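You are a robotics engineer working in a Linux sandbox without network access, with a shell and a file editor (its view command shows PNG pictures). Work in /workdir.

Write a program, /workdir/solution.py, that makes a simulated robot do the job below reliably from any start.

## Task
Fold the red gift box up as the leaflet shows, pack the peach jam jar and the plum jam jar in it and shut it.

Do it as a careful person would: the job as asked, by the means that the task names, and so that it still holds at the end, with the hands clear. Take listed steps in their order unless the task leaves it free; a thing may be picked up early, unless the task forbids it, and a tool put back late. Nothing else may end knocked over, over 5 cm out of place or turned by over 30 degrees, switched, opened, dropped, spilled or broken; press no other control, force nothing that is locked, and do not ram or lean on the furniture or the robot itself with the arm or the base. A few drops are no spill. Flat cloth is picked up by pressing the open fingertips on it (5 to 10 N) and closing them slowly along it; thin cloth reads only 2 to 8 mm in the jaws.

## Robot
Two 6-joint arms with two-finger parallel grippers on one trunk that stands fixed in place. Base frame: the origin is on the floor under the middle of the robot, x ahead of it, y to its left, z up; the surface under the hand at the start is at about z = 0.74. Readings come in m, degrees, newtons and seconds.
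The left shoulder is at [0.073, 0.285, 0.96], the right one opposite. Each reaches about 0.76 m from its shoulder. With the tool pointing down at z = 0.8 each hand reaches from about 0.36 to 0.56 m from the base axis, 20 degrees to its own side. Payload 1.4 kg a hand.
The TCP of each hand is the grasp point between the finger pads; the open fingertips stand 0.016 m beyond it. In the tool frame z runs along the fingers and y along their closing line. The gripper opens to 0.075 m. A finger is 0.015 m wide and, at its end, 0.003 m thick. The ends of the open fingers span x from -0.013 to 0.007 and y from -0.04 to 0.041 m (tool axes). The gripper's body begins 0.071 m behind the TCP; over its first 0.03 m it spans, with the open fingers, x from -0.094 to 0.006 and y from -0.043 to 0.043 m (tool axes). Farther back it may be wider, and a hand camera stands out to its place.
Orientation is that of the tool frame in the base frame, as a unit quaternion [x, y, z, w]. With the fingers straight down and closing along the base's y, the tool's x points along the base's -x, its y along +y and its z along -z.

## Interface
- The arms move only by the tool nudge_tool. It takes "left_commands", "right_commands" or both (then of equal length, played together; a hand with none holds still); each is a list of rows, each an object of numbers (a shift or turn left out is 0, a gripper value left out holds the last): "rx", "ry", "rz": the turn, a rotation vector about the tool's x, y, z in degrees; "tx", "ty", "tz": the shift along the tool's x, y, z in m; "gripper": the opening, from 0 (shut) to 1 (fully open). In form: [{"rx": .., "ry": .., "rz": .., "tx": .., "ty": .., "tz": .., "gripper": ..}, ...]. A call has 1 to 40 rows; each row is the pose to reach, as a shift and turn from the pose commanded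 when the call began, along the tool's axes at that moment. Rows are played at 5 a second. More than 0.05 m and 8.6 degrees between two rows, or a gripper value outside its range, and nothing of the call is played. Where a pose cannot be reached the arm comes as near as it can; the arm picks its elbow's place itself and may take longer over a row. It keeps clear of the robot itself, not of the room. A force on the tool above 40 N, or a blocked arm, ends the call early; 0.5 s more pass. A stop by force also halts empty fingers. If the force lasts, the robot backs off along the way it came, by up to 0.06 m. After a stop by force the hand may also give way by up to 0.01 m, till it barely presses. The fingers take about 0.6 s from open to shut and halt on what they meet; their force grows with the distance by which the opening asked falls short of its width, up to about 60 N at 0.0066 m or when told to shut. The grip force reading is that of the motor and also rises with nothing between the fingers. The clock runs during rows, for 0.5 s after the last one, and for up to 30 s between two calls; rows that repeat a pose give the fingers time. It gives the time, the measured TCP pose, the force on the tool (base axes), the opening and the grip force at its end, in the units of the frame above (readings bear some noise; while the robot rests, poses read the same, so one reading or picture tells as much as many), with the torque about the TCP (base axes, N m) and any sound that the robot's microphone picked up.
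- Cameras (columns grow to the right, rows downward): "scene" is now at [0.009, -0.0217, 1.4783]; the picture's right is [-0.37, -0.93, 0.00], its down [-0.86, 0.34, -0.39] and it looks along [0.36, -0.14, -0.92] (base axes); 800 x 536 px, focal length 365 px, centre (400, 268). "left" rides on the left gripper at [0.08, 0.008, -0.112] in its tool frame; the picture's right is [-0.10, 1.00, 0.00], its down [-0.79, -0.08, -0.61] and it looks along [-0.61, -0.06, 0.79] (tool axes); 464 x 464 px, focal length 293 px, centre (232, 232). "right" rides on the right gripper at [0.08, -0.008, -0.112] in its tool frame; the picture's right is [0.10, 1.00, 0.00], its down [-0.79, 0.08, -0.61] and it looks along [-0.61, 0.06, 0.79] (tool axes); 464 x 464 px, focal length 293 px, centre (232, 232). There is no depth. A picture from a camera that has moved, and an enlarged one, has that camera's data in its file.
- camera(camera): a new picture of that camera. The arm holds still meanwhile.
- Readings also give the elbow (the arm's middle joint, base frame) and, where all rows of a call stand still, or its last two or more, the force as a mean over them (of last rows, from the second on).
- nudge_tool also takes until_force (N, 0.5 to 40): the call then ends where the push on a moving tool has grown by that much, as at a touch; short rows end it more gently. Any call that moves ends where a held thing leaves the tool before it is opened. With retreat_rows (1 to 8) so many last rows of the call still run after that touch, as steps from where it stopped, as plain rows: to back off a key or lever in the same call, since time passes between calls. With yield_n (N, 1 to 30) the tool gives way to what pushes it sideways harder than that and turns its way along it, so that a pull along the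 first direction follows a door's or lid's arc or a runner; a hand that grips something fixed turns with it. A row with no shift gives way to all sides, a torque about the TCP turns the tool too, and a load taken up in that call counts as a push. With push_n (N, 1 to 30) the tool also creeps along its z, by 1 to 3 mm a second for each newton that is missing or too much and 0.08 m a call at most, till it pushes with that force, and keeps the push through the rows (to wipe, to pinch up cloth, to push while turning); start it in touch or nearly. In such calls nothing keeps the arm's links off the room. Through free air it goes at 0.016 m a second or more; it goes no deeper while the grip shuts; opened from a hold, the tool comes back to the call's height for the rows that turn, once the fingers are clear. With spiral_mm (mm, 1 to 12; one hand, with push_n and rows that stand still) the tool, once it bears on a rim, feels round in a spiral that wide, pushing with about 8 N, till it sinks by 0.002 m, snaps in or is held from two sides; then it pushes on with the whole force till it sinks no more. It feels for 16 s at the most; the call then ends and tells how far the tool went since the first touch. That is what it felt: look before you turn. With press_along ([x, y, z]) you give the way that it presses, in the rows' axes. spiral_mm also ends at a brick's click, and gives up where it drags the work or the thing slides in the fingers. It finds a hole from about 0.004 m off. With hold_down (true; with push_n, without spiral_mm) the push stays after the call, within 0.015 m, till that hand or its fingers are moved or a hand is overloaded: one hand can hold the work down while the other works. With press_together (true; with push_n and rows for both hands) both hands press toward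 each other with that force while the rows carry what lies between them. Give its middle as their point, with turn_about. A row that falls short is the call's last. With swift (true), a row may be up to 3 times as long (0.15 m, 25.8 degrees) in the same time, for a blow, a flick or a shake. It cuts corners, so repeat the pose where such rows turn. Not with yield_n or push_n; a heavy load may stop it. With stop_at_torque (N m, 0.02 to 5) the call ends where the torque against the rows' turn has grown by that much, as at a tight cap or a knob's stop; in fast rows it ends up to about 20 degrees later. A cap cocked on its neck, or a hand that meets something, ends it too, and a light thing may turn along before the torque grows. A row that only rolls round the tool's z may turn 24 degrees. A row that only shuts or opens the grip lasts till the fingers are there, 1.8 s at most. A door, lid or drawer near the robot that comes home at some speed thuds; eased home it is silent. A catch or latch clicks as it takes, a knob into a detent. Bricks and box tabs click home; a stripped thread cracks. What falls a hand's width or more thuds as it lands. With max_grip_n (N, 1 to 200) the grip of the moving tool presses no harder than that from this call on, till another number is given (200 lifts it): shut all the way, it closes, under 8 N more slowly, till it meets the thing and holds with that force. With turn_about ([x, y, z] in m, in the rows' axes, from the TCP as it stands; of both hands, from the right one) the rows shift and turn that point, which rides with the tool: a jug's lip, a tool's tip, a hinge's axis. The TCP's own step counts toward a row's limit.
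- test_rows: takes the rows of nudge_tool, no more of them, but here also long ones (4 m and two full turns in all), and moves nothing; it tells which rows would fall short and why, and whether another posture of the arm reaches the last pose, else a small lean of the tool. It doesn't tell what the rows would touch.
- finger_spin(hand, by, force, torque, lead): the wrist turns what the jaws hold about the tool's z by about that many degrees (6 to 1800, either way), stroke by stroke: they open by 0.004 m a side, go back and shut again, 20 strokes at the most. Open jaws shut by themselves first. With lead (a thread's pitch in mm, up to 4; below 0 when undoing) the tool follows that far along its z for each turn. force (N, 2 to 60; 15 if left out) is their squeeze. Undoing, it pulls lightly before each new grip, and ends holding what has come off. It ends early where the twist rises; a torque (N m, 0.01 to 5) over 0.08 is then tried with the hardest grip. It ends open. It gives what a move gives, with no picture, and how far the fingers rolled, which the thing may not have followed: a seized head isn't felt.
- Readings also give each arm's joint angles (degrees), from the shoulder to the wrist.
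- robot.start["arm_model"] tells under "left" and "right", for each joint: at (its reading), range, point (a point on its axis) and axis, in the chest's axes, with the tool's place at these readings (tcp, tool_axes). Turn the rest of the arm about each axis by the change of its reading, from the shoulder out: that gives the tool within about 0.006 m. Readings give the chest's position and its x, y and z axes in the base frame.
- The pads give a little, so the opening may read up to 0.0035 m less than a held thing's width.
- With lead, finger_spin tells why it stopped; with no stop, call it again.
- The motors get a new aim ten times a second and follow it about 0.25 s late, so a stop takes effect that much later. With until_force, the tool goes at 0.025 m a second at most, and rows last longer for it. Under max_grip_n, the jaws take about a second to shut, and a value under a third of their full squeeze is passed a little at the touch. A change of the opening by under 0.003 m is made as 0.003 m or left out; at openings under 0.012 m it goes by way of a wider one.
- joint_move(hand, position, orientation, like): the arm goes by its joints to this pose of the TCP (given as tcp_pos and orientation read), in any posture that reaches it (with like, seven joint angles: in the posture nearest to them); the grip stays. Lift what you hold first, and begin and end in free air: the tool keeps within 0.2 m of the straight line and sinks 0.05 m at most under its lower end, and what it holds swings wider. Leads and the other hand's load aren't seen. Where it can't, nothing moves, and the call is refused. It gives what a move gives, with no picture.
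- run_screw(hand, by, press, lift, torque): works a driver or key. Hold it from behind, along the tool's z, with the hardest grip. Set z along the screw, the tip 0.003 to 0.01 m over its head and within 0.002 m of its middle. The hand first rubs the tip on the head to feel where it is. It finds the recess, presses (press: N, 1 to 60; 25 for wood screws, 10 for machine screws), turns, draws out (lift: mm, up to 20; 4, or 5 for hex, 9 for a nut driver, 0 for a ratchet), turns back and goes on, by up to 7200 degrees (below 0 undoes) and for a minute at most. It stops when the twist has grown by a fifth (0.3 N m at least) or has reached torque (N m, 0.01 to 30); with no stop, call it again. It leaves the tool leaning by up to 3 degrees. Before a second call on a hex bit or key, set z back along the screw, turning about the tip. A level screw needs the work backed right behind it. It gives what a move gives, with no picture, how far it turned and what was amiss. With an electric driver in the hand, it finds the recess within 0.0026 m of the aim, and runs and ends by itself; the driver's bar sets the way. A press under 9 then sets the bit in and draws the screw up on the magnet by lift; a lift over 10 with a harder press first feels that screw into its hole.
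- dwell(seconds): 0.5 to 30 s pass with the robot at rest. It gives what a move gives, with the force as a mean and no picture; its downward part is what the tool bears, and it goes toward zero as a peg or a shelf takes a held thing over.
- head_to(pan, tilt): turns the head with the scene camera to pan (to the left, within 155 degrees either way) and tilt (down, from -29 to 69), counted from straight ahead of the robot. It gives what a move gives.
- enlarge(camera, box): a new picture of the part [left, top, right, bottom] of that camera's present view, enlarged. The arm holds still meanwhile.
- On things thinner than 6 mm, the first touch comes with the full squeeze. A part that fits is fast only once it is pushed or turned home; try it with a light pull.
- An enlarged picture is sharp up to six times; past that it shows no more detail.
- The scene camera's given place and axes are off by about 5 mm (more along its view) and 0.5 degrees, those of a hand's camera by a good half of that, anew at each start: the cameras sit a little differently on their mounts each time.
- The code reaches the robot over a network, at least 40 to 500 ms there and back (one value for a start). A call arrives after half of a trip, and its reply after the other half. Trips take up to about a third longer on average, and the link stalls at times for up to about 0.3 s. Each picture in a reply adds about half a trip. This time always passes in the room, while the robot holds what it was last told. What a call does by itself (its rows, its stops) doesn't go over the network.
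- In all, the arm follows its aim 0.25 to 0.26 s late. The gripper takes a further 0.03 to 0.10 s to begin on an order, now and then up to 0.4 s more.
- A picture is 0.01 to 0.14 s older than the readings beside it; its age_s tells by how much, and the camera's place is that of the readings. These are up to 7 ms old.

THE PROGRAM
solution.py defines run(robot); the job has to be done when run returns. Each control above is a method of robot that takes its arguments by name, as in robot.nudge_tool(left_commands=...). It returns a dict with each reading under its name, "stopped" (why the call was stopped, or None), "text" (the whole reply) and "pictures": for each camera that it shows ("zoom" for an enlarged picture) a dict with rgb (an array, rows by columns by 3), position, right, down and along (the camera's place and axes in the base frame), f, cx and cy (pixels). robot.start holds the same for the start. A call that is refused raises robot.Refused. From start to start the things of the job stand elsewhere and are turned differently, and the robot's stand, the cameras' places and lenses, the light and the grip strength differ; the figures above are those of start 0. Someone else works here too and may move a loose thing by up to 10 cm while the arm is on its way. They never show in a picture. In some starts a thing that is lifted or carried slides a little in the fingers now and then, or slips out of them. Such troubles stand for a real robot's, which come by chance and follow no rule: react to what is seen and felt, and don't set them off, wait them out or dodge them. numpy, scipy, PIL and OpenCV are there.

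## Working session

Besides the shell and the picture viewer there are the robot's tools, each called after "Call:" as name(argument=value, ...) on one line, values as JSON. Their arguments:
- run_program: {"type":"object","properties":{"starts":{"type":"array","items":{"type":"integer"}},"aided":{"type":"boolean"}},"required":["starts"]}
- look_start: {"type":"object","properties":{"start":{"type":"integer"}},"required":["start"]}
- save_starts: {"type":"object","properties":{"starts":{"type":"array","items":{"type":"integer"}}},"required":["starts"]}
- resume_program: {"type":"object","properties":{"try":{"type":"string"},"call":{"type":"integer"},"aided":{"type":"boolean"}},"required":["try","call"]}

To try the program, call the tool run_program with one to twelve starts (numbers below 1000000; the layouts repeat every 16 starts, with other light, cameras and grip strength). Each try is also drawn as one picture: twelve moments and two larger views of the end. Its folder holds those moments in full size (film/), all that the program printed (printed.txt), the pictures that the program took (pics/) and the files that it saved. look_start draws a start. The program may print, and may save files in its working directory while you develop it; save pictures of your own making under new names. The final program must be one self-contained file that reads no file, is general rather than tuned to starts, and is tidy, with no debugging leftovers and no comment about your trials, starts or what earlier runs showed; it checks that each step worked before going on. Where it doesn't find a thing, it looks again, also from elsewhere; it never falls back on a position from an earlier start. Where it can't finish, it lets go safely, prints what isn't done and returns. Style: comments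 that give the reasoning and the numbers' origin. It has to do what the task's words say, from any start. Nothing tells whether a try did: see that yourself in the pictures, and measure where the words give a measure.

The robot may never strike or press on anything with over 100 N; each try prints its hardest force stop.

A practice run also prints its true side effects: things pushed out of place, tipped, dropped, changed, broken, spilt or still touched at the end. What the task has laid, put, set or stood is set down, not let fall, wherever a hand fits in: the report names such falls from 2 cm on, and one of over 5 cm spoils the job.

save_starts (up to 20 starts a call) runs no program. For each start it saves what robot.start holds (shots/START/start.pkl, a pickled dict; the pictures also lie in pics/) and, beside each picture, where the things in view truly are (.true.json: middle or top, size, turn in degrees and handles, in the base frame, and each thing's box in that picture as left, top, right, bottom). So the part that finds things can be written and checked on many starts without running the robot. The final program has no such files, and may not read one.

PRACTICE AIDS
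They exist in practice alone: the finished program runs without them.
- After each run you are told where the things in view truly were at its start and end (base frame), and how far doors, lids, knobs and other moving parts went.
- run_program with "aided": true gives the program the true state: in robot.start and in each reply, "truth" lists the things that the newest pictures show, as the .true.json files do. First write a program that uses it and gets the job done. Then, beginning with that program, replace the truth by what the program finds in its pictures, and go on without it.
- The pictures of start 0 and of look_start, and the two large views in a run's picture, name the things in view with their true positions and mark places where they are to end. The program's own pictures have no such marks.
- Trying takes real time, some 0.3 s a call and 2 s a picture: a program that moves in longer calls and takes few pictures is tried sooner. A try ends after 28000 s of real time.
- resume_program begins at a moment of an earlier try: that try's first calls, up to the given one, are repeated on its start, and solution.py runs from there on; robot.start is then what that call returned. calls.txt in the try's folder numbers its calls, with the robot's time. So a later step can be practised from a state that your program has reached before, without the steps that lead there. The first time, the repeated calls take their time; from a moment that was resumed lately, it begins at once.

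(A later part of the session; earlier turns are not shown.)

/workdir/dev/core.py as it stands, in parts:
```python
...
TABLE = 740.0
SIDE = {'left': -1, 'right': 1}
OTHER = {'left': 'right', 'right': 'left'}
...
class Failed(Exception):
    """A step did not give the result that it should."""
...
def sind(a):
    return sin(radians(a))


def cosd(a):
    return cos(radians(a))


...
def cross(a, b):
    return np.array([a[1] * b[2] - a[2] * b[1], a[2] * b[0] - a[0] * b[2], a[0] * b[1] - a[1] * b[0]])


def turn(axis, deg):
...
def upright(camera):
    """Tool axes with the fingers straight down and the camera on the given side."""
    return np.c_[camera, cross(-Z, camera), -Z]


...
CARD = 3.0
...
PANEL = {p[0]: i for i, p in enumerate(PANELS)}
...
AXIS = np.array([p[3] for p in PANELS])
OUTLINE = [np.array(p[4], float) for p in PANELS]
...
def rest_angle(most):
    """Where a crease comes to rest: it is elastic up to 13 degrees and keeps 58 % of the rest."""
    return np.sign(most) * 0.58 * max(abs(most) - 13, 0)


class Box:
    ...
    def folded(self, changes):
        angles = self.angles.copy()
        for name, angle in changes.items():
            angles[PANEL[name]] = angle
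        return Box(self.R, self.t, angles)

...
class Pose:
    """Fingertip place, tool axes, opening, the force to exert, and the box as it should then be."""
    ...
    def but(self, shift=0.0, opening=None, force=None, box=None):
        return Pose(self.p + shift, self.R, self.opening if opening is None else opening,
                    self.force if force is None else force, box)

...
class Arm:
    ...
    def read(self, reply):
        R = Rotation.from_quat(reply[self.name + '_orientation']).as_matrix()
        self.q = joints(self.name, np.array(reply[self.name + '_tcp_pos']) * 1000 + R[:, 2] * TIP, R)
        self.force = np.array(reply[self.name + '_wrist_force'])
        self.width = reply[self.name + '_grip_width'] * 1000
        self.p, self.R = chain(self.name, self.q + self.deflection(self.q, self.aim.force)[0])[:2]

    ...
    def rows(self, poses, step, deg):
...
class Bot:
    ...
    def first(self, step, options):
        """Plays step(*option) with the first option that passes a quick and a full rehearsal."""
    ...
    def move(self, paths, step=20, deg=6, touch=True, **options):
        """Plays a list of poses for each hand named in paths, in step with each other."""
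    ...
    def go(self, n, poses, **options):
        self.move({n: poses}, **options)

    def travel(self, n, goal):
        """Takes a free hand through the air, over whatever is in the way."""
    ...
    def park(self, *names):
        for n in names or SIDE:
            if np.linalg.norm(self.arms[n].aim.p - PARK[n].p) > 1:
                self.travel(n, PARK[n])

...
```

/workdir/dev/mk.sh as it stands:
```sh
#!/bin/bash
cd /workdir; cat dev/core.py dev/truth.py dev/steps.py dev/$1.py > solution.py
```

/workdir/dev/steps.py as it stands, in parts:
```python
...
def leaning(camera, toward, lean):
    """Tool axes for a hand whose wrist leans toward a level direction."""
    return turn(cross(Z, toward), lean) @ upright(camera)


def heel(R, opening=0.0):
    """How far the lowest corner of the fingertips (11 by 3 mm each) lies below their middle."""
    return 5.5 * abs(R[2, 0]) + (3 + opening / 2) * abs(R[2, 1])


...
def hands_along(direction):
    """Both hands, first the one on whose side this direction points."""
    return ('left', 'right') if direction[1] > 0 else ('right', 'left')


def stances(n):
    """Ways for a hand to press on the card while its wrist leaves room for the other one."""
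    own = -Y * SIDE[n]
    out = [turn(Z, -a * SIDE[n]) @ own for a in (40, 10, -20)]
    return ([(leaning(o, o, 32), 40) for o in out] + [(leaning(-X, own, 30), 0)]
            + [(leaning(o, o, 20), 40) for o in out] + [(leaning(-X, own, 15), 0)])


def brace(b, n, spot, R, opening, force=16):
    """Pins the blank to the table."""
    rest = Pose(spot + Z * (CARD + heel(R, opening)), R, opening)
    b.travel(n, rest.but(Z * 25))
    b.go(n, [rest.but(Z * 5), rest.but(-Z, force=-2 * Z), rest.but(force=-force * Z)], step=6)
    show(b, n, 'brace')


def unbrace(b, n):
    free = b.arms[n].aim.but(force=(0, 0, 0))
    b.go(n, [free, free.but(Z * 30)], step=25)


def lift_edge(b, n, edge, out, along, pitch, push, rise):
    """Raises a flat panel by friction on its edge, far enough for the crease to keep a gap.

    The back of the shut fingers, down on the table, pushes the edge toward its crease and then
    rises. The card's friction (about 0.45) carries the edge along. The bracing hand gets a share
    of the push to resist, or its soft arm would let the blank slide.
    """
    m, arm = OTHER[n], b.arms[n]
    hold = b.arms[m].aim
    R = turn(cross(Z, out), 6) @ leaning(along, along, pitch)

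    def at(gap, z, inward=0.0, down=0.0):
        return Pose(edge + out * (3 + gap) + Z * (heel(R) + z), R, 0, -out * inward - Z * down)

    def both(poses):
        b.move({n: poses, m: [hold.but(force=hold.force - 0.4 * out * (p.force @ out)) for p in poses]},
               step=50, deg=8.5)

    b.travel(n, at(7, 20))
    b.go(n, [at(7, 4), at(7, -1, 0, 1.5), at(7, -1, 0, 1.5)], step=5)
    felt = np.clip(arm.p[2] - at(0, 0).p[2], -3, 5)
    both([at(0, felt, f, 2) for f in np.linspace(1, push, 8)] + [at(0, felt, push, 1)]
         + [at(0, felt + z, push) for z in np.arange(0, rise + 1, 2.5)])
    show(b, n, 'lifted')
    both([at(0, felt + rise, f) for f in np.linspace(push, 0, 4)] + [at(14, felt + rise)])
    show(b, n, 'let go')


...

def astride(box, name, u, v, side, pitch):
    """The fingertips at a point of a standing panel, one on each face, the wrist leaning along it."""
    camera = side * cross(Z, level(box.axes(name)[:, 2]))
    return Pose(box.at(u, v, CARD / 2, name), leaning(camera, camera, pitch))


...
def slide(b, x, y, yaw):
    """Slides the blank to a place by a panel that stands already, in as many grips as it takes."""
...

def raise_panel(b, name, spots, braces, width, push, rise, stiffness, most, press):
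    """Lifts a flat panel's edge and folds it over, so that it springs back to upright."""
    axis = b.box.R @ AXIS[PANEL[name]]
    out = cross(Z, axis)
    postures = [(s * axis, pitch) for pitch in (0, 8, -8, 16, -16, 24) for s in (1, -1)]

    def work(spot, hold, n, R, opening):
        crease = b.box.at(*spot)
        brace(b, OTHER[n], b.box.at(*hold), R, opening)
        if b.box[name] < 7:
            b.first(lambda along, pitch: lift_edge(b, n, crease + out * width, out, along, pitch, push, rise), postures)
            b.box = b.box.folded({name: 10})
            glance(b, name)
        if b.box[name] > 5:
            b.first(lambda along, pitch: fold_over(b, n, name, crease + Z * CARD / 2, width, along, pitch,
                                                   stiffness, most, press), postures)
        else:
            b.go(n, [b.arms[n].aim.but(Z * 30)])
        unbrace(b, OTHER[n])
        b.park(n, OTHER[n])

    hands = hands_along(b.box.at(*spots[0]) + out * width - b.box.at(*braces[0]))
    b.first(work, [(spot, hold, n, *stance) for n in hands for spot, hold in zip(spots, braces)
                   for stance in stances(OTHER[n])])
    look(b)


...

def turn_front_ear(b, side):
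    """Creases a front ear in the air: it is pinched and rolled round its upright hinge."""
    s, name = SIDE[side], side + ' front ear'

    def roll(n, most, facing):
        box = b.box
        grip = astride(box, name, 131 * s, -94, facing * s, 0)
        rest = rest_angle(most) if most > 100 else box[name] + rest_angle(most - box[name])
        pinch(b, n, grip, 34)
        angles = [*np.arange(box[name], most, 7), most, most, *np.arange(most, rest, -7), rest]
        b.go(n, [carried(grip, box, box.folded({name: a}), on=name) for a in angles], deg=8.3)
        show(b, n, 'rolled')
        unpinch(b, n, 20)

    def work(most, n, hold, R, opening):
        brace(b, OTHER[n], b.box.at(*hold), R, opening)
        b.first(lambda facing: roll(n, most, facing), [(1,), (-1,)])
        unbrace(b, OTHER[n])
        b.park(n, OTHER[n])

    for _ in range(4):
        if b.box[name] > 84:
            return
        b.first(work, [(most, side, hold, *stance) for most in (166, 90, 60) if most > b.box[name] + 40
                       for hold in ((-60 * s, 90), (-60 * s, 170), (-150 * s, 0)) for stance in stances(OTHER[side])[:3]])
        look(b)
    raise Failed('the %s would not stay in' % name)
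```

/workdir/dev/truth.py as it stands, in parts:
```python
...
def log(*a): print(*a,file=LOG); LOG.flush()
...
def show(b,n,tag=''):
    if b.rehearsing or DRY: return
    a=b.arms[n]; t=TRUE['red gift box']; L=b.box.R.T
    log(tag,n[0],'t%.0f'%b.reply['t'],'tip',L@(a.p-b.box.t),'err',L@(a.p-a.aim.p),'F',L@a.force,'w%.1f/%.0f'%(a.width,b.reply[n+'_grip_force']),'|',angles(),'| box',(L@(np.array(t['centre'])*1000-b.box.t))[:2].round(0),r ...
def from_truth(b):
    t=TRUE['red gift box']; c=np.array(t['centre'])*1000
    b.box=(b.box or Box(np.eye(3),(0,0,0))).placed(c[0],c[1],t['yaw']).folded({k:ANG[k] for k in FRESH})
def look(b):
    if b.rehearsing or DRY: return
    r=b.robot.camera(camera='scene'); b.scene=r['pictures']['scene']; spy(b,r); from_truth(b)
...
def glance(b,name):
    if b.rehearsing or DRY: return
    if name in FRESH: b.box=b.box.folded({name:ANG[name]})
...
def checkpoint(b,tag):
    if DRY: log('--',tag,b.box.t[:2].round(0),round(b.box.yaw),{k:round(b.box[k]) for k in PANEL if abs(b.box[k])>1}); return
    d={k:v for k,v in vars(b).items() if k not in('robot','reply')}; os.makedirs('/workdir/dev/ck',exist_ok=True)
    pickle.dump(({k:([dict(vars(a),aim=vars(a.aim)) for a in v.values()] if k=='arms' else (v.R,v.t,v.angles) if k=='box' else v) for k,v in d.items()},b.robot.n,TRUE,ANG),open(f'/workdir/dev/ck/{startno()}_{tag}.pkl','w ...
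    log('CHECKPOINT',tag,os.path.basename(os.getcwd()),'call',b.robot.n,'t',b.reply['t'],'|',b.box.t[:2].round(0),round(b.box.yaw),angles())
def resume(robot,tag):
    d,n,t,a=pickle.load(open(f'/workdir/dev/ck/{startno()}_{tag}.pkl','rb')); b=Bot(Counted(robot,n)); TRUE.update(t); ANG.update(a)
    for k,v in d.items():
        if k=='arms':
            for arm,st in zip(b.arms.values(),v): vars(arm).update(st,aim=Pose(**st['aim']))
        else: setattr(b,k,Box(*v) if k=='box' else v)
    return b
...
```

```bash
cd /workdir && python3 - <<'E'
s=open('dev/steps.py').read()
a=s.index("def lift_edge("); b=s.index("def astride(")
s=s[:a]+'''def braced(b, n, poses, **options):
    """Moves one hand while the bracing one resists 40 % of its level push.

    The table's friction takes the rest. Without that share the soft bracing arm would give way.
    """
    hold = b.arms[OTHER[n]].aim
    poses = [row[0] for row in b.arms[n].rows(poses, options.pop('step', 12), 7)]
    b.move({n: poses, OTHER[n]: [hold.but(force=hold.force * Z - 0.4 * p.force * (1, 1, 0)) for p in poses]},
           step=48, deg=8.4, **options)


def crease_moment(name, angle):
    """N mm to bend a crease this far: 0.065 for each mm of its length and each elastic degree."""
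    return 0.065 * np.ptp(OUTLINE[PANEL[name]] @ AXIS[PANEL[name]][:2]) * (angle - rest_angle(angle))


def swung(axis, angle):
    """The directions along a panel, away from its crease, and of its inner face."""
    along = cross(Z, axis) * cosd(angle) + Z * sind(angle)
    return along, cross(axis, along)


def lift_edge(b, n, name, crease, width, camera, pitch, push):
    """Raises a flat panel by friction on its edge, far enough for the crease to keep a gap.

    One pad, down on the table, pushes the edge toward the crease and carries it up to 32 degrees.
    A lean of 10 degrees keeps the other finger above the card.
    """
    axis = b.box.R @ AXIS[PANEL[name]]
    out = cross(Z, axis)
    R = turn(axis, -10) @ leaning(camera, camera, pitch)
    pad = R[:, 1] * np.sign(R[:, 1] @ out) * 20

    def at(angle, gap=0.0, up=0.0, push=0.0, down=0.0):
        along, inward = swung(axis, angle)
        force = inward * crease_moment(name, angle) / width * (push > 0) - along * push - Z * down
        return Pose(crease + along * width + out * gap + Z * (heel(R) + up) - pad, R, 40, force)

    b.travel(n, at(0, 7, 20))
    b.go(n, [at(0, 7, 4)] + [at(0, 7, -1, down=1.5)] * 2, step=5)
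    felt = np.clip(b.arms[n].p[2] - at(0).p[2], -3, 5)
    braced(b, n, [at(0, 0, felt, f, 2) for f in np.linspace(1, push, 8)] + [at(0, 0, felt, push, 1)]
           + [at(a, 0, felt, push) for a in range(0, 33, 2)] + [at(32, 0, felt, push)])
    show(b, n, 'lifted')
    braced(b, n, [at(a, 0, felt, f) for a, f in zip((26, 20, 14, 14), np.linspace(push, 0, 5)[1:])] + [at(14, 10, 12)])
    show(b, n, 'let go')


def fold_over(b, n, name, crease, width, camera, pitch, most, press):
    """Wedges the shut fingers under a raised edge and folds the panel right over.

    The fingers lean 30 degrees all the way: first their back carries the edge, pushing it toward
    the crease so that it cannot slide off; from 60 degrees on their tip pushes the panel's face.
    """
    box, axis = b.box, b.box.R @ AXIS[PANEL[name]]
    R = turn(axis, -30) @ leaning(camera, camera, pitch)
    ahead = turn(axis, -30) @ -Z
    under = cross(axis, ahead)

    def at(angle, gap=0.0, force=0.0):
        along, inward = swung(axis, angle)
        edge = crease + Z * CARD / 2 + along * width - inward * CARD / 2
        if angle < 60:
            p = edge + ahead * 13 + under * (4.3 + gap)
        else:
            p = edge - along * 13 - inward * (gap + 3 * abs(inward @ under))
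        p[2] = max(p[2], TABLE + heel(R))
        return Pose(p, R, 0, force * (inward - along * np.interp(angle, (25, 60, 110), (1.2, 0.25, 0))),
                    box.folded({name: angle}))

    start = max(box[name], 8)
    b.travel(n, at(start, 14).but(Z * 25))
    b.go(n, [at(start, 14), at(start), at(start, force=1.5)], step=8)
    braced(b, n, [at(a, force=crease_moment(name, a) / (width - 10)) for a in np.arange(start + 4, most, 6)]
           + [at(most, force=press)] * 3)
    show(b, n, 'flat')
    rest = rest_angle(most)
    back = [at(a, 0, press * (a - rest) / (most - rest)) for a in np.arange(most - 10, rest, -12)]
    braced(b, n, back + [at(rest, 6), at(rest, 12).but(Z * 30, box=box.folded({name: rest}))])
    show(b, n, 'rest')


'''+s[b:]
a=s.index("def raise_panel("); b=s.index("def turn_front_ear(")
s=s[:a]+'''def raise_panel(b, name, places, width, hold, push, most, press):
    """Lifts a flat panel's edge and folds it over, so that it springs back to upright.

    places are pairs of a point on the crease and a point for the other hand to press on.
    """
    axis = b.box.R @ AXIS[PANEL[name]]
    postures = [(s * axis, pitch) for pitch in (0, 8, -8, 16, -16, 24) for s in (1, -1)]

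    def work(spot, anchor, n, R, opening):
        crease = b.box.at(*spot)
        brace(b, OTHER[n], b.box.at(*anchor), R, opening, hold)
        if b.box[name] < 6:
            b.first(lambda *posture: lift_edge(b, n, name, crease, width, *posture, push), postures)
            b.box = b.box.folded({name: 10})
            glance(b, name)
        if b.box[name] >= 6:
            b.first(lambda *posture: fold_over(b, n, name, crease, width, *posture, most, press), postures)
        else:
            b.go(n, [b.arms[n].aim.but(Z * 30)])
        unbrace(b, OTHER[n])
        b.park(n, OTHER[n])

    hands = hands_along(b.box.at(*places[0][0]) + cross(Z, axis) * width - b.box.at(*places[0][1]))
    b.first(work, [(*place, n, *stance) for n in hands for place in places for stance in stances(OTHER[n])])
    look(b)


def raise_back_ear(b, side):
    s, name = SIDE[side], side + ' back ear'
    for attempt in range(4):
        if b.box[name] > 84:
            return
        raise_panel(b, name, [((90 * s, 82), (u * s, 85)) for u in (-30, -70)], 52, 16, 7 + attempt, 174, 7)
    raise Failed('the %s would not stand up' % name)


def raise_front(b):
    near = -np.sign(b.box.U[0])
    for attempt in range(4):
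        if b.box['front'] > 85:
            return
        raise_panel(b, 'front', [((u * near, -56.5), (w * near, 20)) for u, w in ((25, 25), (50, 0))],
                    68, 19, 10.5, 166, 16 + 2 * attempt)
    raise Failed('the front wall would not stand up')


'''+s[b:]
open('dev/steps.py','w').write(s)
E
cat > dev/m2.py <<'E'


def main(robot):
    b = resume(robot,'side'); look(b)
    raise_front(b)
    if DRY: b.box=b.box.folded({'left front ear':-34,'right front ear':-34})
    checkpoint(b,'front')
    slide(b, max(380, b.room-370), 0, -90); checkpoint(b,'square')
    for side in SIDE: turn_front_ear(b, side)
    checkpoint(b,'fears')
    for side in SIDE: raise_back_ear(b, side)
    checkpoint(b,'bears')
E
dev/mk.sh m2; export OMP_NUM_THREADS=1; python3 dev/dry.py 2 | grep -v lambda | cut -c1-140
```

```text
    no {'raise_panel.work:wrist load': 1, 'raise_panel.work:other arm': 2}
FIT raise_panel.work [[25.0, -56.5], [25.0, 20.0], 'left', [0.0, 0.5, -0.87], 0] 
-- front [364.   1.] -179 {'front': 89, 'left front ear': -34, 'left back ear': 93, 'right front ear': -34}
    no {'slide.stroke:joint limit': 3}
FIT slide.stroke [1, 'front', 45, -100, 'right', -1, 0] 
-- square [380.   0.] -90 {'front': 89, 'left front ear': -34, 'left back ear': 93, 'right front ear': -34}
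    no {'turn_front_ear.work:joint limit': 16, 'turn_front_ear.work:out of reach': 2}
FIT turn_front_ear.work [60, 'left', [60, 90], [0.34, 0.41, -0.85], 40] 
    no {'turn_front_ear.work:joint limit': 2}
FIT turn_front_ear.work [166, 'left', [60, 90], [-0.18, 0.5, -0.85], 40] 
    no {'turn_front_ear.work:box': 9, 'turn_front_ear.work:joint limit': 10, 'turn_front_ear.work:out of reach': 2}
FIT turn_front_ear.work [60, 'right', [-60, 170], [0.34, -0.41, -0.85], 40] 
    no {'turn_front_ear.work:box': 3}
FIT turn_front_ear.work [166, 'right', [-60, 170], [0.34, -0.41, -0.85], 40] 
-- fears [380.   0.] -90 {'front': 89, 'left front ear': 89, 'left back ear': 93, 'right front ear': 89}
FIT raise_panel.work [[90, 82], [-30, 85], 'right', [0.34, -0.41, -0.85], 40] 
-- bears [380.   0.] -90 {'front': 89, 'left front ear': 89, 'left back ear': 93, 'right front ear': 89, 'right back ear': 93}

rows 1040 calls 72 sim~ 272.8 cpu 6
```

Call:
resume_program(try="041_start2", call=39, aided=true)

```text
start 2: the program ran to its end; ended at 247 s after 46 calls; force stops 0; side effects: none; picture: runs/044_start2/film.png
truly, at the start (base frame, m): red gift box middle [0.408, -0.059, 0.741], turned -94.0 degrees; peach jam jar middle [0.488, 0.273, 0.761], turned -65.0 degrees; red gift box inside top [0.412, -0.059, 0.743], turned -94.0 degrees; plum jam jar middle [0.243, -0.339, 0.761], turned -74.0 degrees; red gift box right front ear middle [0.312, -0.168, 0.741], turned to -0.0 degrees (shut 90.0, open 0.0); red gift box right wall top middle [0.397, -0.223, 0.741], turned to 0.0 degrees (shut 90.0, open 0.0); red gift box right inner wall middle [0.395, -0.26, 0.741], turned to 0.0 degrees (shut 90.0, open 0.0); red gift box right outer wall middle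 [0.4, -0.186, 0.741], turned to -0.0 degrees (shut 90.0, open 0.0); red gift box right back ear middle [0.489, -0.179, 0.741], turned to 0.0 degrees (shut 90.0, open 0.0); red gift box front wall middle [0.318, -0.053, 0.741], turned to 0.0 degrees (shut 90.0, open 0.0); red gift box back wall middle [0.498, -0.064, 0.741], turned to -0.0 degrees (shut 90.0, open 0.0); red gift box right lid wing middle [0.58, -0.177, 0.741], turned to 0.0 degrees (shut 90.0, open 0.0); red gift box left front ear middle [0.326, 0.062, 0.741], turned to -0.0 degrees (shut 90.0, open 0.0); red gift box lid middle [0.587, -0.07, 0.741], turned to -0.0 degrees (shut 90.0, open 0.0); red gift box left outer wall middle [0.416, 0.069, 0.741], turned to -0.0 degrees (shut 90.0, open 0.0); red gift box left back ear middle [0.504, 0.051, 0.741], turned to 0.0 degrees (shut 90.0, open 0.0)
truly, at the end (base frame, m): red gift box middle [0.364, 0.002, 0.741], turned -179.0 degrees; peach jam jar middle [0.328, 0.447, 0.761], turned -65.0 degrees; red gift box inside top [0.364, -0.002, 0.743], turned -179.0 degrees; plum jam jar middle [0.334, -0.448, 0.761], turned -75.0 degrees; red gift box tuck flap middle [0.369, -0.263, 0.742], turned to -0.0 degrees (shut 90.0, open 0.0); red gift box right lid wing middle [0.26, -0.179, 0.742], turned to 0.1 degrees (shut 90.0, open 0.0); red gift box lid middle [0.368, -0.177, 0.742], turned to 0.3 degrees (shut 90.0, open 0.0); red gift box left lid wing middle [0.475, -0.175, 0.742], turned to 0.0 degrees (shut 90.0, open 0.0); red gift box right front ear middle [0.247, 0.078, 0.766], turned to 0.1 degrees (shut 90.0, open 0.0); red gift box right back ear middle [0.251, -0.089, 0.742], turned to 0.1 degrees (shut 90.0, open 0.0); red gift box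 front wall middle [0.362, 0.081, 0.767], turned to 48.7 degrees (shut 90.0, open 0.0)
truly, parts that move: red gift box right front ear turns from 90 (shut) to 0 (open) degrees: -0 at the start, -0 to 0.1 on the way, 0.1 at the end; red gift box right wall top turns from 90 (shut) to 0 (open) degrees: 0 at the start, 0 to 0 on the way, -0 at the end; red gift box right inner wall turns from 90 (shut) to 0 (open) degrees: 0 at the start, 0 to 0 on the way, 0 at the end; red gift box right outer wall turns from 90 (shut) to 0 (open) degrees: -0 at the start, -0 to -0 on the way, 0 at the end; red gift box right back ear turns from 90 (shut) to 0 (open) degrees: 0 at the start, 0 to 0.1 on the way, 0.1 at the end; red gift box front wall turns from 90 (shut) to 0 (open) degrees: 0 at the start, 0 to 50.2 on the way, 48.7 at the end; red gift box back wall turns from 90 (shut) to 0 (open) degrees: -0 at the start, -0.3 to -0 on the way, -0 at the end; red gift box right lid wing turns from 90 (shut) to 0 (open) degrees: 0 at the start, 0 to 0.1 on the way, 0.1 at the end
```

```bash
cd /workdir && grep -v '^FIT' $(ls -d runs/* | tail -1)/log.txt | cut -c1-190
```

```text
brace r t108 tip [23.4 21.2  4.1] err [-1.6  1.2 -0.4] F [ 0.2 -0.2 17.2] w0.0/43 | LBE=91 | box [0. 0.] 0 0
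lifted l t119 tip [ 27.3 -98.   31.9] err [ 2.3 -3.5 -7.8] F [  0.3 -10.6  -0.3] w40.8/5 | front=24 LBE=91 | box [0. 0.] 0 0
let go l t122 tip [  25.6 -111.2   30.5] err [ 0.6  1.6 -2. ] F [-1.7  0.8 -0.2] w40.1/0 | front=6 LBE=91 | box [0. 0.] 0 0
flat l t133 tip [ 29.7 -11.    4.9] err [  4.7  -7.3 -12.2] F [-0.6 -2.1 11.4] w0.0/43 | front=47 LBE=91 | box [0. 0.] 0 0
rest l t137 tip [ 25.4 -75.   84.1] err [ 0.4 -1.2 -2. ] F [-0.6  0.2 -0.1] w0.0/43 | front=47 LBE=91 | box [0. 0.] 0 0
brace r t155 tip [23.  21.3  4.1] err [-2.   1.3 -0.4] F [ 0.4 -0.9 18.4] w0.0/43 | front=47 LBE=91 | box [0. 0.] 0 0
flat l t166 tip [ 31.6 -11.8   5. ] err [  6.6  -8.1 -12. ] F [ 1.1 -3.5 12.3] w0.0/43 | front=48 LBE=91 | box [0. 0.] 0 0
rest l t171 tip [ 26.7 -73.4  84. ] err [ 1.7  0.4 -2.1] F [-1.1  1.1 -0.6] w0.0/43 | front=48 LBE=91 | box [0. 0.] 0 0
brace r t188 tip [22.8 21.   4.2] err [-2.2  1.  -0.3] F [-0.2  0.3 20.6] w0.0/43 | front=48 LBE=91 | box [0. 0.] 0 0
flat l t200 tip [ 31.2 -11.2   5. ] err [  6.2  -7.5 -12.1] F [ 0.7 -2.  15.6] w0.0/43 | front=48 LBE=91 | box [0. 0.] 0 0
rest l t204 tip [ 26.4 -74.   84.6] err [ 1.4 -0.2 -1.5] F [-0.2  0.4 -1.6] w0.0/43 | front=48 LBE=91 | box [0. 0.] 0 0
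brace r t222 tip [22.4 20.1  4.3] err [-2.6  0.1 -0.2] F [-0.5 -1.1 19.3] w0.0/42 | front=48 LBE=91 | box [0. 0.] 0 0
flat l t234 tip [ 32.  -10.4   5.1] err [  7.   -6.7 -11.9] F [ 0.7 -3.  16.2] w0.0/43 | front=49 LBE=91 | box [0. 0.] 0 0
rest l t239 tip [ 27.9 -73.7  84.5] err [ 2.9  0.1 -1.6] F [ 0.   0.6 -0.8] w0.0/43 | front=49 LBE=91 | box [0. 0.] 0 0
ERROR Failed('the front wall would not stand up') [('run', 552), ('main', 857), ('raise_front', 823)]
```

```bash
cd /workdir && cat $(ls -d runs/* | tail -1)/calls.txt | sed -n 1,14p; cat >> dev/truth.py <<'E'
def stepwise(k):
    """dev: braced moves are played in pieces of k rows with a log line each"""
    old=braced
    def f(b,n,poses,**o):
        for i in range(0,len(poses),k):
            old(b,n,poses[i:i+k],**o); show(b,n,'   . ff%s'%(b.box.R.T@b.arms[n].aim.force))
    globals()['braced']=f
E
cat > dev/m2.py <<'E'


def main(robot):
    b = resume(robot,'side'); look(b); stepwise(2)
    near = -np.sign(b.box.U[0])
    raise_panel(b, 'front', [((u * near, -56.5), (w * near, 20)) for u, w in ((25, 25), (50, 0))], 68, 19, 10.5, 166, 16)
E
dev/mk.sh m2
```

```text
1 1.4 s nudge_tool
2 4.0 s nudge_tool
3 4.8 s joint_move
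4 5.5 s joint_move
5 6.8 s head_to
6 6.8 s camera
7 9.3 s nudge_tool
8 11.1 s nudge_tool
9 13.7 s nudge_tool
10 17.9 s nudge_tool
11 20.0 s nudge_tool
12 21.6 s nudge_tool
13 24.2 s nudge_tool
14 26.0 s nudge_tool
```

Call:
resume_program(try="041_start2", call=39, aided=true)

```text
start 2: the program ran to its end; ended at 165 s after 47 calls; force stops 0; side effects: none; picture: runs/045_start2/film.png
truly, at the start (base frame, m): red gift box middle [0.408, -0.059, 0.741], turned -94.0 degrees; peach jam jar middle [0.488, 0.273, 0.761], turned -65.0 degrees; red gift box inside top [0.412, -0.059, 0.743], turned -94.0 degrees; plum jam jar middle [0.243, -0.339, 0.761], turned -74.0 degrees; red gift box right front ear middle [0.312, -0.168, 0.741], turned to -0.0 degrees (shut 90.0, open 0.0); red gift box right wall top middle [0.397, -0.223, 0.741], turned to 0.0 degrees (shut 90.0, open 0.0); red gift box right inner wall middle [0.395, -0.26, 0.741], turned to 0.0 degrees (shut 90.0, open 0.0); red gift box right outer wall middle [0.4, -0.186, 0.741], turned to -0.0 degrees (shut 90.0, open 0.0); red gift box right back ear middle [0.489, -0.179, 0.741], turned to 0.0 degrees (shut 90.0, open 0.0); red gift box front wall middle [0.318, -0.053, 0.741], turned to 0.0 degrees (shut 90.0, open 0.0); red gift box back wall middle [0.498, -0.064, 0.741], turned to -0.0 degrees (shut 90.0, open 0.0); red gift box right lid wing middle [0.58, -0.177, 0.741], turned to 0.0 degrees (shut 90.0, open 0.0); red gift box left front ear middle [0.326, 0.062, 0.741], turned to -0.0 degrees (shut 90.0, open 0.0); red gift box lid middle [0.587, -0.07, 0.741], turned to -0.0 degrees (shut 90.0, open 0.0); red gift box left outer wall middle [0.416, 0.069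, 0.741], turned to -0.0 degrees (shut 90.0, open 0.0); red gift box left back ear middle [0.504, 0.051, 0.741], turned to 0.0 degrees (shut 90.0, open 0.0)
truly, at the end (base frame, m): red gift box middle [0.364, 0.001, 0.742], turned -179.0 degrees; peach jam jar middle [0.328, 0.447, 0.761], turned -65.0 degrees; red gift box inside top [0.364, -0.003, 0.743], turned -179.0 degrees; plum jam jar middle [0.334, -0.448, 0.761], turned -75.0 degrees; red gift box tuck flap middle [0.37, -0.264, 0.742], turned to -0.0 degrees (shut 90.0, open 0.0); red gift box right lid wing middle [0.261, -0.181, 0.742], turned to 0.1 degrees (shut 90.0, open 0.0); red gift box lid middle [0.368, -0.179, 0.742], turned to 0.4 degrees (shut 90.0, open 0.0); red gift box left lid wing middle [0.475, -0.176, 0.742], turned to 0.0 degrees (shut 90.0, open 0.0); red gift box right front ear middle [0.247, 0.078, 0.765], turned to 0.1 degrees (shut 90.0, open 0.0); red gift box right back ear middle [0.251, -0.091, 0.742], turned to 0.1 degrees (shut 90.0, open 0.0); red gift box front wall middle [0.362, 0.081, 0.766], turned to 45.6 degrees (shut 90.0, open 0.0)
truly, parts that move: red gift box right front ear turns from 90 (shut) to 0 (open) degrees: -0 at the start, -0 to 0.1 on the way, 0.1 at the end; red gift box right wall top turns from 90 (shut) to 0 (open) degrees: 0 at the start, 0 to 0 on the way, -0 at the end; red gift box right inner wall turns from 90 (shut) to 0 (open) degrees: 0 at the start, 0 to 0 on the way, 0 at the end; red gift box right outer wall turns from 90 (shut) to 0 (open) degrees: -0 at the start, -0 to -0 on the way, 0 at the end; red gift box right back ear turns from 90 (shut) to 0 (open) degrees: 0 at the start, 0 to 0.1 on the way, 0.1 at the end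; red gift box front wall turns from 90 (shut) to 0 (open) degrees: 0 at the start, 0 to 94.2 on the way, 45.6 at the end; red gift box back wall turns from 90 (shut) to 0 (open) degrees: -0 at the start, -0.3 to -0 on the way, -0 at the end; red gift box right lid wing turns from 90 (shut) to 0 (open) degrees: 0 at the start, 0 to 0.1 on the way, 0.1 at the end
```

```bash
cd /workdir && grep -v '^FIT' $(ls -d runs/* | tail -1)/log.txt | sed 's/LBE=91//; s/  */ /g' | cut -c1-150
```

```text
brace r t108 tip [23.2 20.4 4.1] err [-1.8 0.4 -0.4] F [-0. -0.7 16.6] w0.0/43 | | box [0. 0.] 0 0
 . ff[ 0. 2.4 -2. ] l t114 tip [ 24.6 -103.2 4.2] err [-0.4 1.6 0.5] F [ 0.9 -2. 1.1] w40.1/1 | | box [0. 0.] 0 0
 . ff[-0. 5.1 -2. ] l t115 tip [ 25.7 -103.3 4.3] err [0.7 1.6 0.6] F [-0.8 -3.3 0.9] w40.5/2 | | box [0. 0.] 0 0
 . ff[ 0. 7.8 -2. ] l t116 tip [ 26.7 -103.4 3.8] err [1.7 1.4 0.1] F [ 1.1 -8.6 0.1] w40.5/4 | | box [0. 0.] 0 0
 . ff[ 0. 10.5 -2. ] l t117 tip [ 27.5 -103.5 4.1] err [2.5 1.3 0.4] F [-1.4 -9.3 1.8] w40.8/5 | | box [0. 0.] 0 0
 . ff[ 0. 10.5 0. ] l t118 tip [ 27.7 -103.6 3.9] err [2.7 1.2 0.2] F [-1.6 -8.8 1.1] w40.8/5 | | box [0. 0.] 0 0
 . ff[-0. 10.5 -0. ] l t119 tip [ 27.5 -103.8 6. ] err [ 2.5 0.9 -2.4] F [ 0. -10.2 -1.2] w40.8/5 | | box [0. 0.] 0 0
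 . ff[-0. 10.6 -0.1] l t120 tip [ 27.8 -103.8 10.2] err [ 2.8 0.4 -2.9] F [ 0.2 -8.3 -2.1] w40.8/4 | front=5 | box [0. 0.] 0 0
 . ff[ 0. 10.7 -0.2] l t121 tip [ 27.8 -103.3 14.2] err [ 2.8 0. -3.7] F [ 0.1 -9.9 0.8] w40.8/5 | front=9 | box [0. 0.] 0 0
 . ff[ 0. 10.8 -0.5] l t122 tip [ 27.6 -102.6 17.3] err [ 2.6 -0.4 -5.1] F [ 0.5 -9.4 -1.1] w40.8/5 | front=11 | box [0. 0.] 0 0
 . ff[ 0. 10.8 -1. ] l t123 tip [ 27.7 -102.2 20.1] err [ 2.7 -1.5 -6.9] F [ 0.8 -9.9 -2. ] w40.8/5 | front=13 | box [0. 0.] 0 0
 . ff[ 0. 10.8 -1.5] l t124 tip [ 27.7 -100.9 23.9] err [ 2.7 -2. -7.4] F [ 0.6 -10.1 -2. ] w40.8/5 | front=17 | box [0. 0.] 0 0
 . ff[ 0. 10.8 -2. ] l t125 tip [ 27.6 -99.6 27.9] err [ 2.6 -2.7 -7.7] F [ -0.6 -10.4 -0.1] w40.8/5 | front=20 | box [0. 0.] 0 0
 . ff[-0. 10.8 -2.5] l t126 tip [ 27.7 -97.7 32.1] err [ 2.7 -3.2 -7.7] F [ 1.5 -11.5 1. ] w40.8/5 | front=25 | box [0. 0.] 0 0
 . ff[-0. 10.8 -2.5] l t127 tip [ 27.6 -97.7 32.3] err [ 2.6 -3.2 -7.5] F [ -0.7 -10.5 0.5] w40.8/5 | front=25 | box [0. 0.] 0 0
lifted l t127 tip [ 27.6 -97.7 32.3] err [ 2.6 -3.2 -7.5] F [ -0.7 -10.5 0.5] w40.8/5 | front=25 | box [0. 0.] 0 0
 . ff[0. 5.9 0.8] l t128 tip [ 26.6 -99.2 29.1] err [1.6 1.6 2.1] F [ 0.7 -4.7 -0.7] w40.5/3 | front=22 | box [0. 0.] 0 0
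 . ff[0. 0. 0.] l t130 tip [ 25. -100.8 21.6] err [-0. 2. 1.5] F [-0.5 0.6 -0.4] w40.1/0 | front=8 | box [0. 0.] 0 0
 . ff[0. 0. 0.] l t131 tip [ 25.4 -111.9 32.2] err [ 0.4 0.9 -0.2] F [-0.1 0.9 -0.4] w40.1/0 | front=8 | box [0. 0.] 0 0
let go l t131 tip [ 25.4 -111.9 32.2] err [ 0.4 0.9 -0.2] F [-0.1 0.9 -0.4] w40.1/0 | front=8 | box [0. 0.] 0 0
 . ff[0. 4.4 1.8] l t136 tip [ 26.2 -121.8 8.1] err [ 1.2 -3. 0.4] F [-0.3 -6.7 0.1] w0.0/43 | front=12 | box [0. 0.] 0 0
 . ff[-0. 5.8 1.4] l t137 tip [ 26.4 -119.2 19. ] err [ 1.4 -5.8 -1.8] F [-1.9 -7.8 -1.1] w0.0/43 | front=21 | box [0. 0.] 0 0
 . ff[0. 6.2 1.3] l t138 tip [ 26.8 -114. 29.1] err [ 1.8 -8.7 -3.4] F [ 1.4 -9.6 1.2] w0.0/43 | front=30 | box [0. 0.] 0 0
 . ff[0. 6.4 1.5] l t138 tip [ 27.1 -98.5 47.8] err [ 2.1 -3.6 5.6] F [-0.3 -7.2 2.8] w0.0/43 | front=52 | box [0. 0.] 0 0
 . ff[0. 7.1 1.5] l t140 tip [ 26.9 -68.5 58.7] err [ 1.9 14.4 8.8] F [ 1.4 -4.1 -0.3] w0.0/43 | front=81 | box [0. 0.] 0 0
 . ff[-0. 8.2 0.4] l t140 tip [ 24.8 -54.8 64.6] err [-0.2 17.4 10.2] F [ 1.4 -2.2 -0.3] w0.0/43 | front=94 | box [0. 0.] 0 0
 . ff[-0. 9.1 -0.9] l t141 tip [ 20.2 -30.4 73.4] err [-4.8 30.2 16.9] F [-0.4 -0.2 0.6] w0.0/43 | front=46 | box [0. 0.] 0 0
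 . ff[ 0. 9.9 -2.5] l t142 tip [ 21.3 -15.8 72.9] err [-3.7 32.9 16.8] F [ 2. 0.2 -0.2] w0.0/43 | front=46 | box [0. 0.] 0 0
 . ff[ 0. 10.2 -4.5] l t143 tip [21.8 -5.9 66.1] err [-3.2 31.3 13. ] F [ 2.2 -1.7 0.3] w0.0/44 | front=46 | box [0. 0.] 0 0
 . ff[-0. 9.9 -7.2] l t144 tip [23.1 -1.5 52. ] err [-1.9 24.8 4.4] F [ 0.8 -1.3 0.7] w0.0/43 | front=46 | box [0. 0.] 0 0
 . ff[ 0. 8.8 -9.8] l t145 tip [27.1 -2.1 33.4] err [ 2.1 14.9 -6.4] F [ 2.2 -1.1 0.9] w0.0/44 | front=46 | box [0. 0.] 0 0
 . ff[ 0. 7.1 -12.3] l t147 tip [31.9 -9.7 10.3] err [ 6.9 -0.1 -20. ] F [-0.7 0.1 -0.5] w0.0/43 | front=46 | box [0. 0.] 0 0
 . ff[ -0. 4.7 -14.5] l t148 tip [ 31.8 -11.2 4.9] err [ 6.8 -6.4 -15.6] F [ 0.3 -2.2 6.6] w0.0/43 | front=46 | box [0. 0.] 0 0
 . ff[ 0. 3.9 -15.5] l t149 tip [ 31. -11.2 4.9] err [ 6. -7.5 -12.1] F [ 0.4 -2.3 10.5] w0.0/42 | front=46 | box [0. 0.] 0 0
 . ff[ 0. 3.9 -15.5] l t150 tip [ 31. -11.2 4.9] err [ 6. -7.5 -12.1] F [-0.3 -1.2 11.4] w0.0/42 | front=46 | box [0. 0.] 0 0
flat l t150 tip [ 31. -11.2 4.9] err [ 6. -7.5 -12.1] F [-0.3 -1.2 11.4] w0.0/42 | front=46 | box [0. 0.] 0 0
 . ff[ 0. 6.7 -9.3] l t152 tip [30.9 -6.8 18.9] err [ 5.9 6.2 -16.4] F [-0. -0.2 -0.6] w0.0/43 | front=46 | box [0. 0.] 0 0
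 . ff[ 0. 5.6 -3.2] l t153 tip [ 21.9 -15.3 53. ] err [-3.1 16.3 2.4] F [-0.6 0.7 -0.7] w0.0/43 | front=46 | box [0. 0.] 0 0
 . ff[ 0. 1.5 -0.3] l t155 tip [ 23.7 -49. 57.1] err [-1.3 5.7 0.5] F [-1. 1.1 -1.4] w0.0/43 | front=46 | box [0. 0.] 0 0
 . ff[0. 0. 0.] l t156 tip [ 26.4 -74.2 83.4] err [ 1.4 -0.4 -2.7] F [-0.1 -0.1 -1. ] w0.0/43 | front=46 | box [0. 0.] 0 0
rest l t156 tip [ 26.4 -74.2 83.4] err [ 1.4 -0.4 -2.7] F [-0.1 -0.1 -1. ] w0.0/43 | front=46 | box [0. 0.] 0 0
```

```bash
cd /workdir && python3 - <<'E'
s=open('dev/steps.py').read()
a=s.index("def crease_moment("); b=s.index("def swung(")
s=s[:a]+'''def crease_moment(name, angle):
    """N mm to bend a crease: it yields at 13 degrees, with 1.15 for each mm of its length."""
    return 1.15 * np.ptp(OUTLINE[PANEL[name]] @ AXIS[PANEL[name]][:2]) * min(angle / 13, 1)


'''+s[b:]
s=s.replace("carries it up to 32 degrees","carries it up some 30 degrees")
s=s.replace("""+ [at(a, 0, felt, push) for a in range(0, 33, 2)] + [at(32, 0, felt, push)])""","""+ [at(a, 0, felt, push) for a in range(0, 39, 2)] + [at(38, 0, felt, push)])""")
s=s.replace("zip((26, 20, 14, 14)","zip((30, 22, 16, 14)")
s=s.replace("p = edge + ahead * 13 + under * (4.3 + gap)","p = edge + ahead * 16 + under * (4.6 + gap)").replace("p = edge - along * 13 - inward","p = edge - along * 16 - inward")
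s=s.replace("""    braced(b, n, [at(a, force=crease_moment(name, a) / (width - 10)) for a in np.arange(start + 4, most, 6)]
           + [at(most, force=press)] * 3)""","""    bend = crease_moment(name, 90) / (width - 12)
    braced(b, n, [at(a, 0, np.interp(a, (0, 13, 130, most), (0, bend, bend, press * 0.7)))
                  for a in np.arange(start + 4, most, 6)] + [at(most, 0, press)] * 3)""")
s=s.replace("back = [at(a, 0, press * (a - rest) / (most - rest))","back = [at(a, 0, bend * (a - rest) / (most - rest))")
open('dev/steps.py','w').write(s)
E
cat > dev/m2.py <<'E'


def main(robot):
    b = resume(robot,'side'); look(b)
    raise_front(b)
    if DRY: b.box=b.box.folded({'left front ear':-34,'right front ear':-34})
    checkpoint(b,'front')
    slide(b, max(380, b.room-370), 0, -90); checkpoint(b,'square')
    for side in SIDE: turn_front_ear(b, side)
    checkpoint(b,'fears')
    for side in SIDE: raise_back_ear(b, side)
    checkpoint(b,'bears')
E
dev/mk.sh m2; export OMP_NUM_THREADS=1; python3 dev/dry.py 2 | grep -v lambda | cut -c1-140 | grep -e '^--' -e Error -e rows
```

```text
-- front [364.   1.] -179 {'front': 89, 'left front ear': -34, 'left back ear': 93, 'right front ear': -34}
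-- square [380.   0.] -90 {'front': 89, 'left front ear': -34, 'left back ear': 93, 'right front ear': -34}
-- fears [380.   0.] -90 {'front': 89, 'left front ear': 89, 'left back ear': 93, 'right front ear': 89}
-- bears [380.   0.] -90 {'front': 89, 'left front ear': 89, 'left back ear': 93, 'right front ear': 89, 'right back ear': 93}
rows 1044 calls 72 sim~ 273.6 cpu 7
```

Call:
resume_program(try="041_start2", call=39, aided=true)

```text
start 2: the program ran to its end; ended at 169 s after 23 calls; force stops 0; side effects: none; picture: runs/046_start2/film.png
truly, at the start (base frame, m): red gift box middle [0.408, -0.059, 0.741], turned -94.0 degrees; peach jam jar middle [0.488, 0.273, 0.761], turned -65.0 degrees; red gift box inside top [0.412, -0.059, 0.743], turned -94.0 degrees; plum jam jar middle [0.243, -0.339, 0.761], turned -74.0 degrees; red gift box right front ear middle [0.312, -0.168, 0.741], turned to -0.0 degrees (shut 90.0, open 0.0); red gift box right wall top middle [0.397, -0.223, 0.741], turned to 0.0 degrees (shut 90.0, open 0.0); red gift box right inner wall middle [0.395, -0.26, 0.741], turned to 0.0 degrees (shut 90.0, open 0.0); red gift box right outer wall middle [0.4, -0.186, 0.741], turned to -0.0 degrees (shut 90.0, open 0.0); red gift box right back ear middle [0.489, -0.179, 0.741], turned to 0.0 degrees (shut 90.0, open 0.0); red gift box front wall middle [0.318, -0.053, 0.741], turned to 0.0 degrees (shut 90.0, open 0.0); red gift box back wall middle [0.498, -0.064, 0.741], turned to -0.0 degrees (shut 90.0, open 0.0); red gift box right lid wing middle [0.58, -0.177, 0.741], turned to 0.0 degrees (shut 90.0, open 0.0); red gift box left front ear middle [0.326, 0.062, 0.741], turned to -0.0 degrees (shut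 90.0, open 0.0); red gift box lid middle [0.587, -0.07, 0.741], turned to -0.0 degrees (shut 90.0, open 0.0); red gift box left outer wall middle [0.416, 0.069, 0.741], turned to -0.0 degrees (shut 90.0, open 0.0); red gift box left back ear middle [0.504, 0.051, 0.741], turned to 0.0 degrees (shut 90.0, open 0.0)
truly, at the end (base frame, m): red gift box middle [0.385, 0.001, 0.742], turned -91.0 degrees; peach jam jar middle [0.328, 0.447, 0.761], turned -65.0 degrees; red gift box inside top [0.389, 0.001, 0.743], turned -91.0 degrees; plum jam jar middle [0.334, -0.448, 0.761], turned -75.0 degrees; red gift box left inner wall middle [0.387, 0.202, 0.742], turned to -0.0 degrees (shut 90.0, open 0.0); red gift box right inner wall middle [0.383, -0.201, 0.742], turned to 0.0 degrees (shut 90.0, open 0.0); red gift box left wall top middle [0.387, 0.166, 0.742], turned to -0.0 degrees (shut 90.0, open 0.0); red gift box right wall top middle [0.384, -0.164, 0.742], turned to -0.0 degrees (shut 90.0, open 0.0); red gift box left front ear middle [0.312, 0.112, 0.773], turned to -35.5 degrees (shut 90.0, open 0.0); red gift box right front ear middle [0.31, -0.109, 0.773], turned to -35.6 degrees (shut 90.0, open 0.0); red gift box left outer wall middle [0.387, 0.128, 0.742], turned to 0.0 degrees (shut 90.0, open 0.0); red gift box right outer wall middle [0.384, -0.127, 0.742], turned to 0.1 degrees (shut 90.0, open 0.0)
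truly, parts that move: red gift box right front ear turns from 90 (shut) to 0 (open) degrees: -0 at the start, -68.1 to 0.1 on the way, -35.6 at the end; red gift box right wall top turns from 90 (shut) to 0 (open) degrees: 0 at the start, 0 to 0 on the way, -0 at the end; red gift box right inner wall turns from 90 (shut) to 0 (open) degrees: 0 at the start, 0 to 0 on the way, 0 at the end; red gift box right outer wall turns from 90 (shut) to 0 (open) degrees: -0 at the start, -0 to 0.1 on the way, 0.1 at the end; red gift box right back ear turns from 90 (shut) to 0 (open) degrees: 0 at the start, 0 to 0.1 on the way, 0.1 at the end; red gift box front wall turns from 90 (shut) to 0 (open) degrees: 0 at the start, 0 to 159.1 on the way, 84.6 at the end; red gift box back wall turns from 90 (shut) to 0 (open) degrees: -0 at the start, -0.3 to -0 on the way, -0 at the end; red gift box right lid wing turns from 90 (shut) to 0 (open) degrees: 0 at the start, 0 to 0.1 on the way, 0.1 at the end
```

```bash
cd /workdir && cat > dev/l.sh <<'E'
#!/bin/bash
# log of run $1 (default newest), lines from $2
cd /workdir; for d in $(ls -d runs/${1:-$(ls runs | tail -1 | cut -c1-3)}_*); do echo $d; grep -v '^FIT.*lambda' $d/log.txt | tail -n ${2:-100} | sed 's/  */ /g; s/\[ /[/g' | cut -c1-190; done
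E
chmod +x dev/l.sh; dev/l.sh
```

```text
runs/046_start2
FIT raise_panel.work [[25.0, -56.5], [25.0, 20.0], 'left', [0.0, 0.5, -0.87], 0] 
brace r t108 tip [23.1 20.9 4.1] err [-1.9 0.9 -0.4] F [-0.1 0.5 18.9] w0.0/43 | LBE=91 | box [0. 0.] 0 0
lifted l t120 tip [26.7 -96.8 34.4] err [1.7 -6.4 -11.4] F [-0.5 -9.6 -0.6] w40.8/4 | front=26 LBE=91 | box [0. 0.] 0 0
let go l t123 tip [25.5 -111.5 30.8] err [0.5 1.3 -1.6] F [-0.2 -0.3 -0.5] w40.1/0 | front=8 LBE=91 | box [0. 0.] 0 0
flat l t134 tip [23.9 -6.6 21.7] err [-1.1 0. 5.4] F [-1. -2.9 16.3] w0.0/43 | front=159 LBE=91 LFE=-68 RFE=-68 | box [0. 0.] 0 0
rest l t138 tip [25.6 -75.3 80.2] err [0.6 -1.6 -2.9] F [-1. 0.2 0.1] w0.0/43 | front=84 LBE=91 LFE=-36 RFE=-36 | box [0. 0.] 0 0
CHECKPOINT front 046_start2 call 54 t 146.5 | [364. 1.] -179 RFE=-36
FIT slide.stroke [1, 'front', 45, -100, 'right', -1, 0] 
pinched r t154 tip [45.5 -57.9 45.5] err [0.5 -0.4 0.5] F [-0.3 -1.3 0. ] w2.4/56 | front=90 LBE=91 LFE=-36 RFE=-36 | box [-0. -3.] 0 0
slid r t161 tip [41.8 -55.6 45.3] err [-3.2 1.9 0.3] F [-1.1 -0.7 0.8] w2.4/56 | front=89 LBE=91 LFE=-36 RFE=-36 | box [-1. 5.] -1 0
CHECKPOINT square 046_start2 call 61 t 167.8 | [385. 1.] -91 LFE=-36 RFE=-36
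ERROR Unfit('joint limit') [('run', 552), ('main', 869), ('turn_front_ear', 857)]
```

```bash
cd /workdir && sed -i 's/for most in (166, 90, 60) if/for most in (166, 90, 60, 50, 40) if/' dev/steps.py && cat > dev/m2.py <<'E'


def main(robot):
    b = resume(robot,'square'); look(b); b.box=b.box.folded({'front':85})
    for side in SIDE: turn_front_ear(b, side)
    checkpoint(b,'fears')
    for side in SIDE: raise_back_ear(b, side)
    checkpoint(b,'bears')
E
python3 - <<'E'
s=open('/workdir/dev/truth.py').read()
s=s.replace(".folded({k:ANG[k] for k in FRESH})",".folded(ANG)")
open('/workdir/dev/truth.py','w').write(s)
E
dev/mk.sh m2; export OMP_NUM_THREADS=1; python3 dev/dry.py 2 | grep -v lambda | cut -c1-140
```

```text
    no {'turn_front_ear.work:joint limit': 16, 'turn_front_ear.work:out of reach': 2}
FIT turn_front_ear.work [60, 'left', [60, 90], [0.34, 0.41, -0.85], 40] 
    no {'turn_front_ear.work:joint limit': 1}
FIT turn_front_ear.work [166, 'left', [60, 90], [0.09, 0.52, -0.85], 40] 
    no {'turn_front_ear.work:box': 9, 'turn_front_ear.work:joint limit': 10, 'turn_front_ear.work:out of reach': 2}
FIT turn_front_ear.work [60, 'right', [-60, 170], [0.34, -0.41, -0.85], 40] 
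    no {'turn_front_ear.work:box': 3}
FIT turn_front_ear.work [166, 'right', [-60, 170], [0.34, -0.41, -0.85], 40] 
-- fears [385.   1.] -91 {'front': 85, 'left front ear': 89, 'left back ear': 93, 'right front ear': 89}
FIT raise_panel.work [[90, 82], [-30, 85], 'right', [0.34, -0.41, -0.85], 40] 
-- bears [385.   1.] -91 {'front': 85, 'left front ear': 89, 'left back ear': 93, 'right front ear': 89, 'right back ear': 93}

rows 758 calls 53 sim~ 199.3 cpu 4
```

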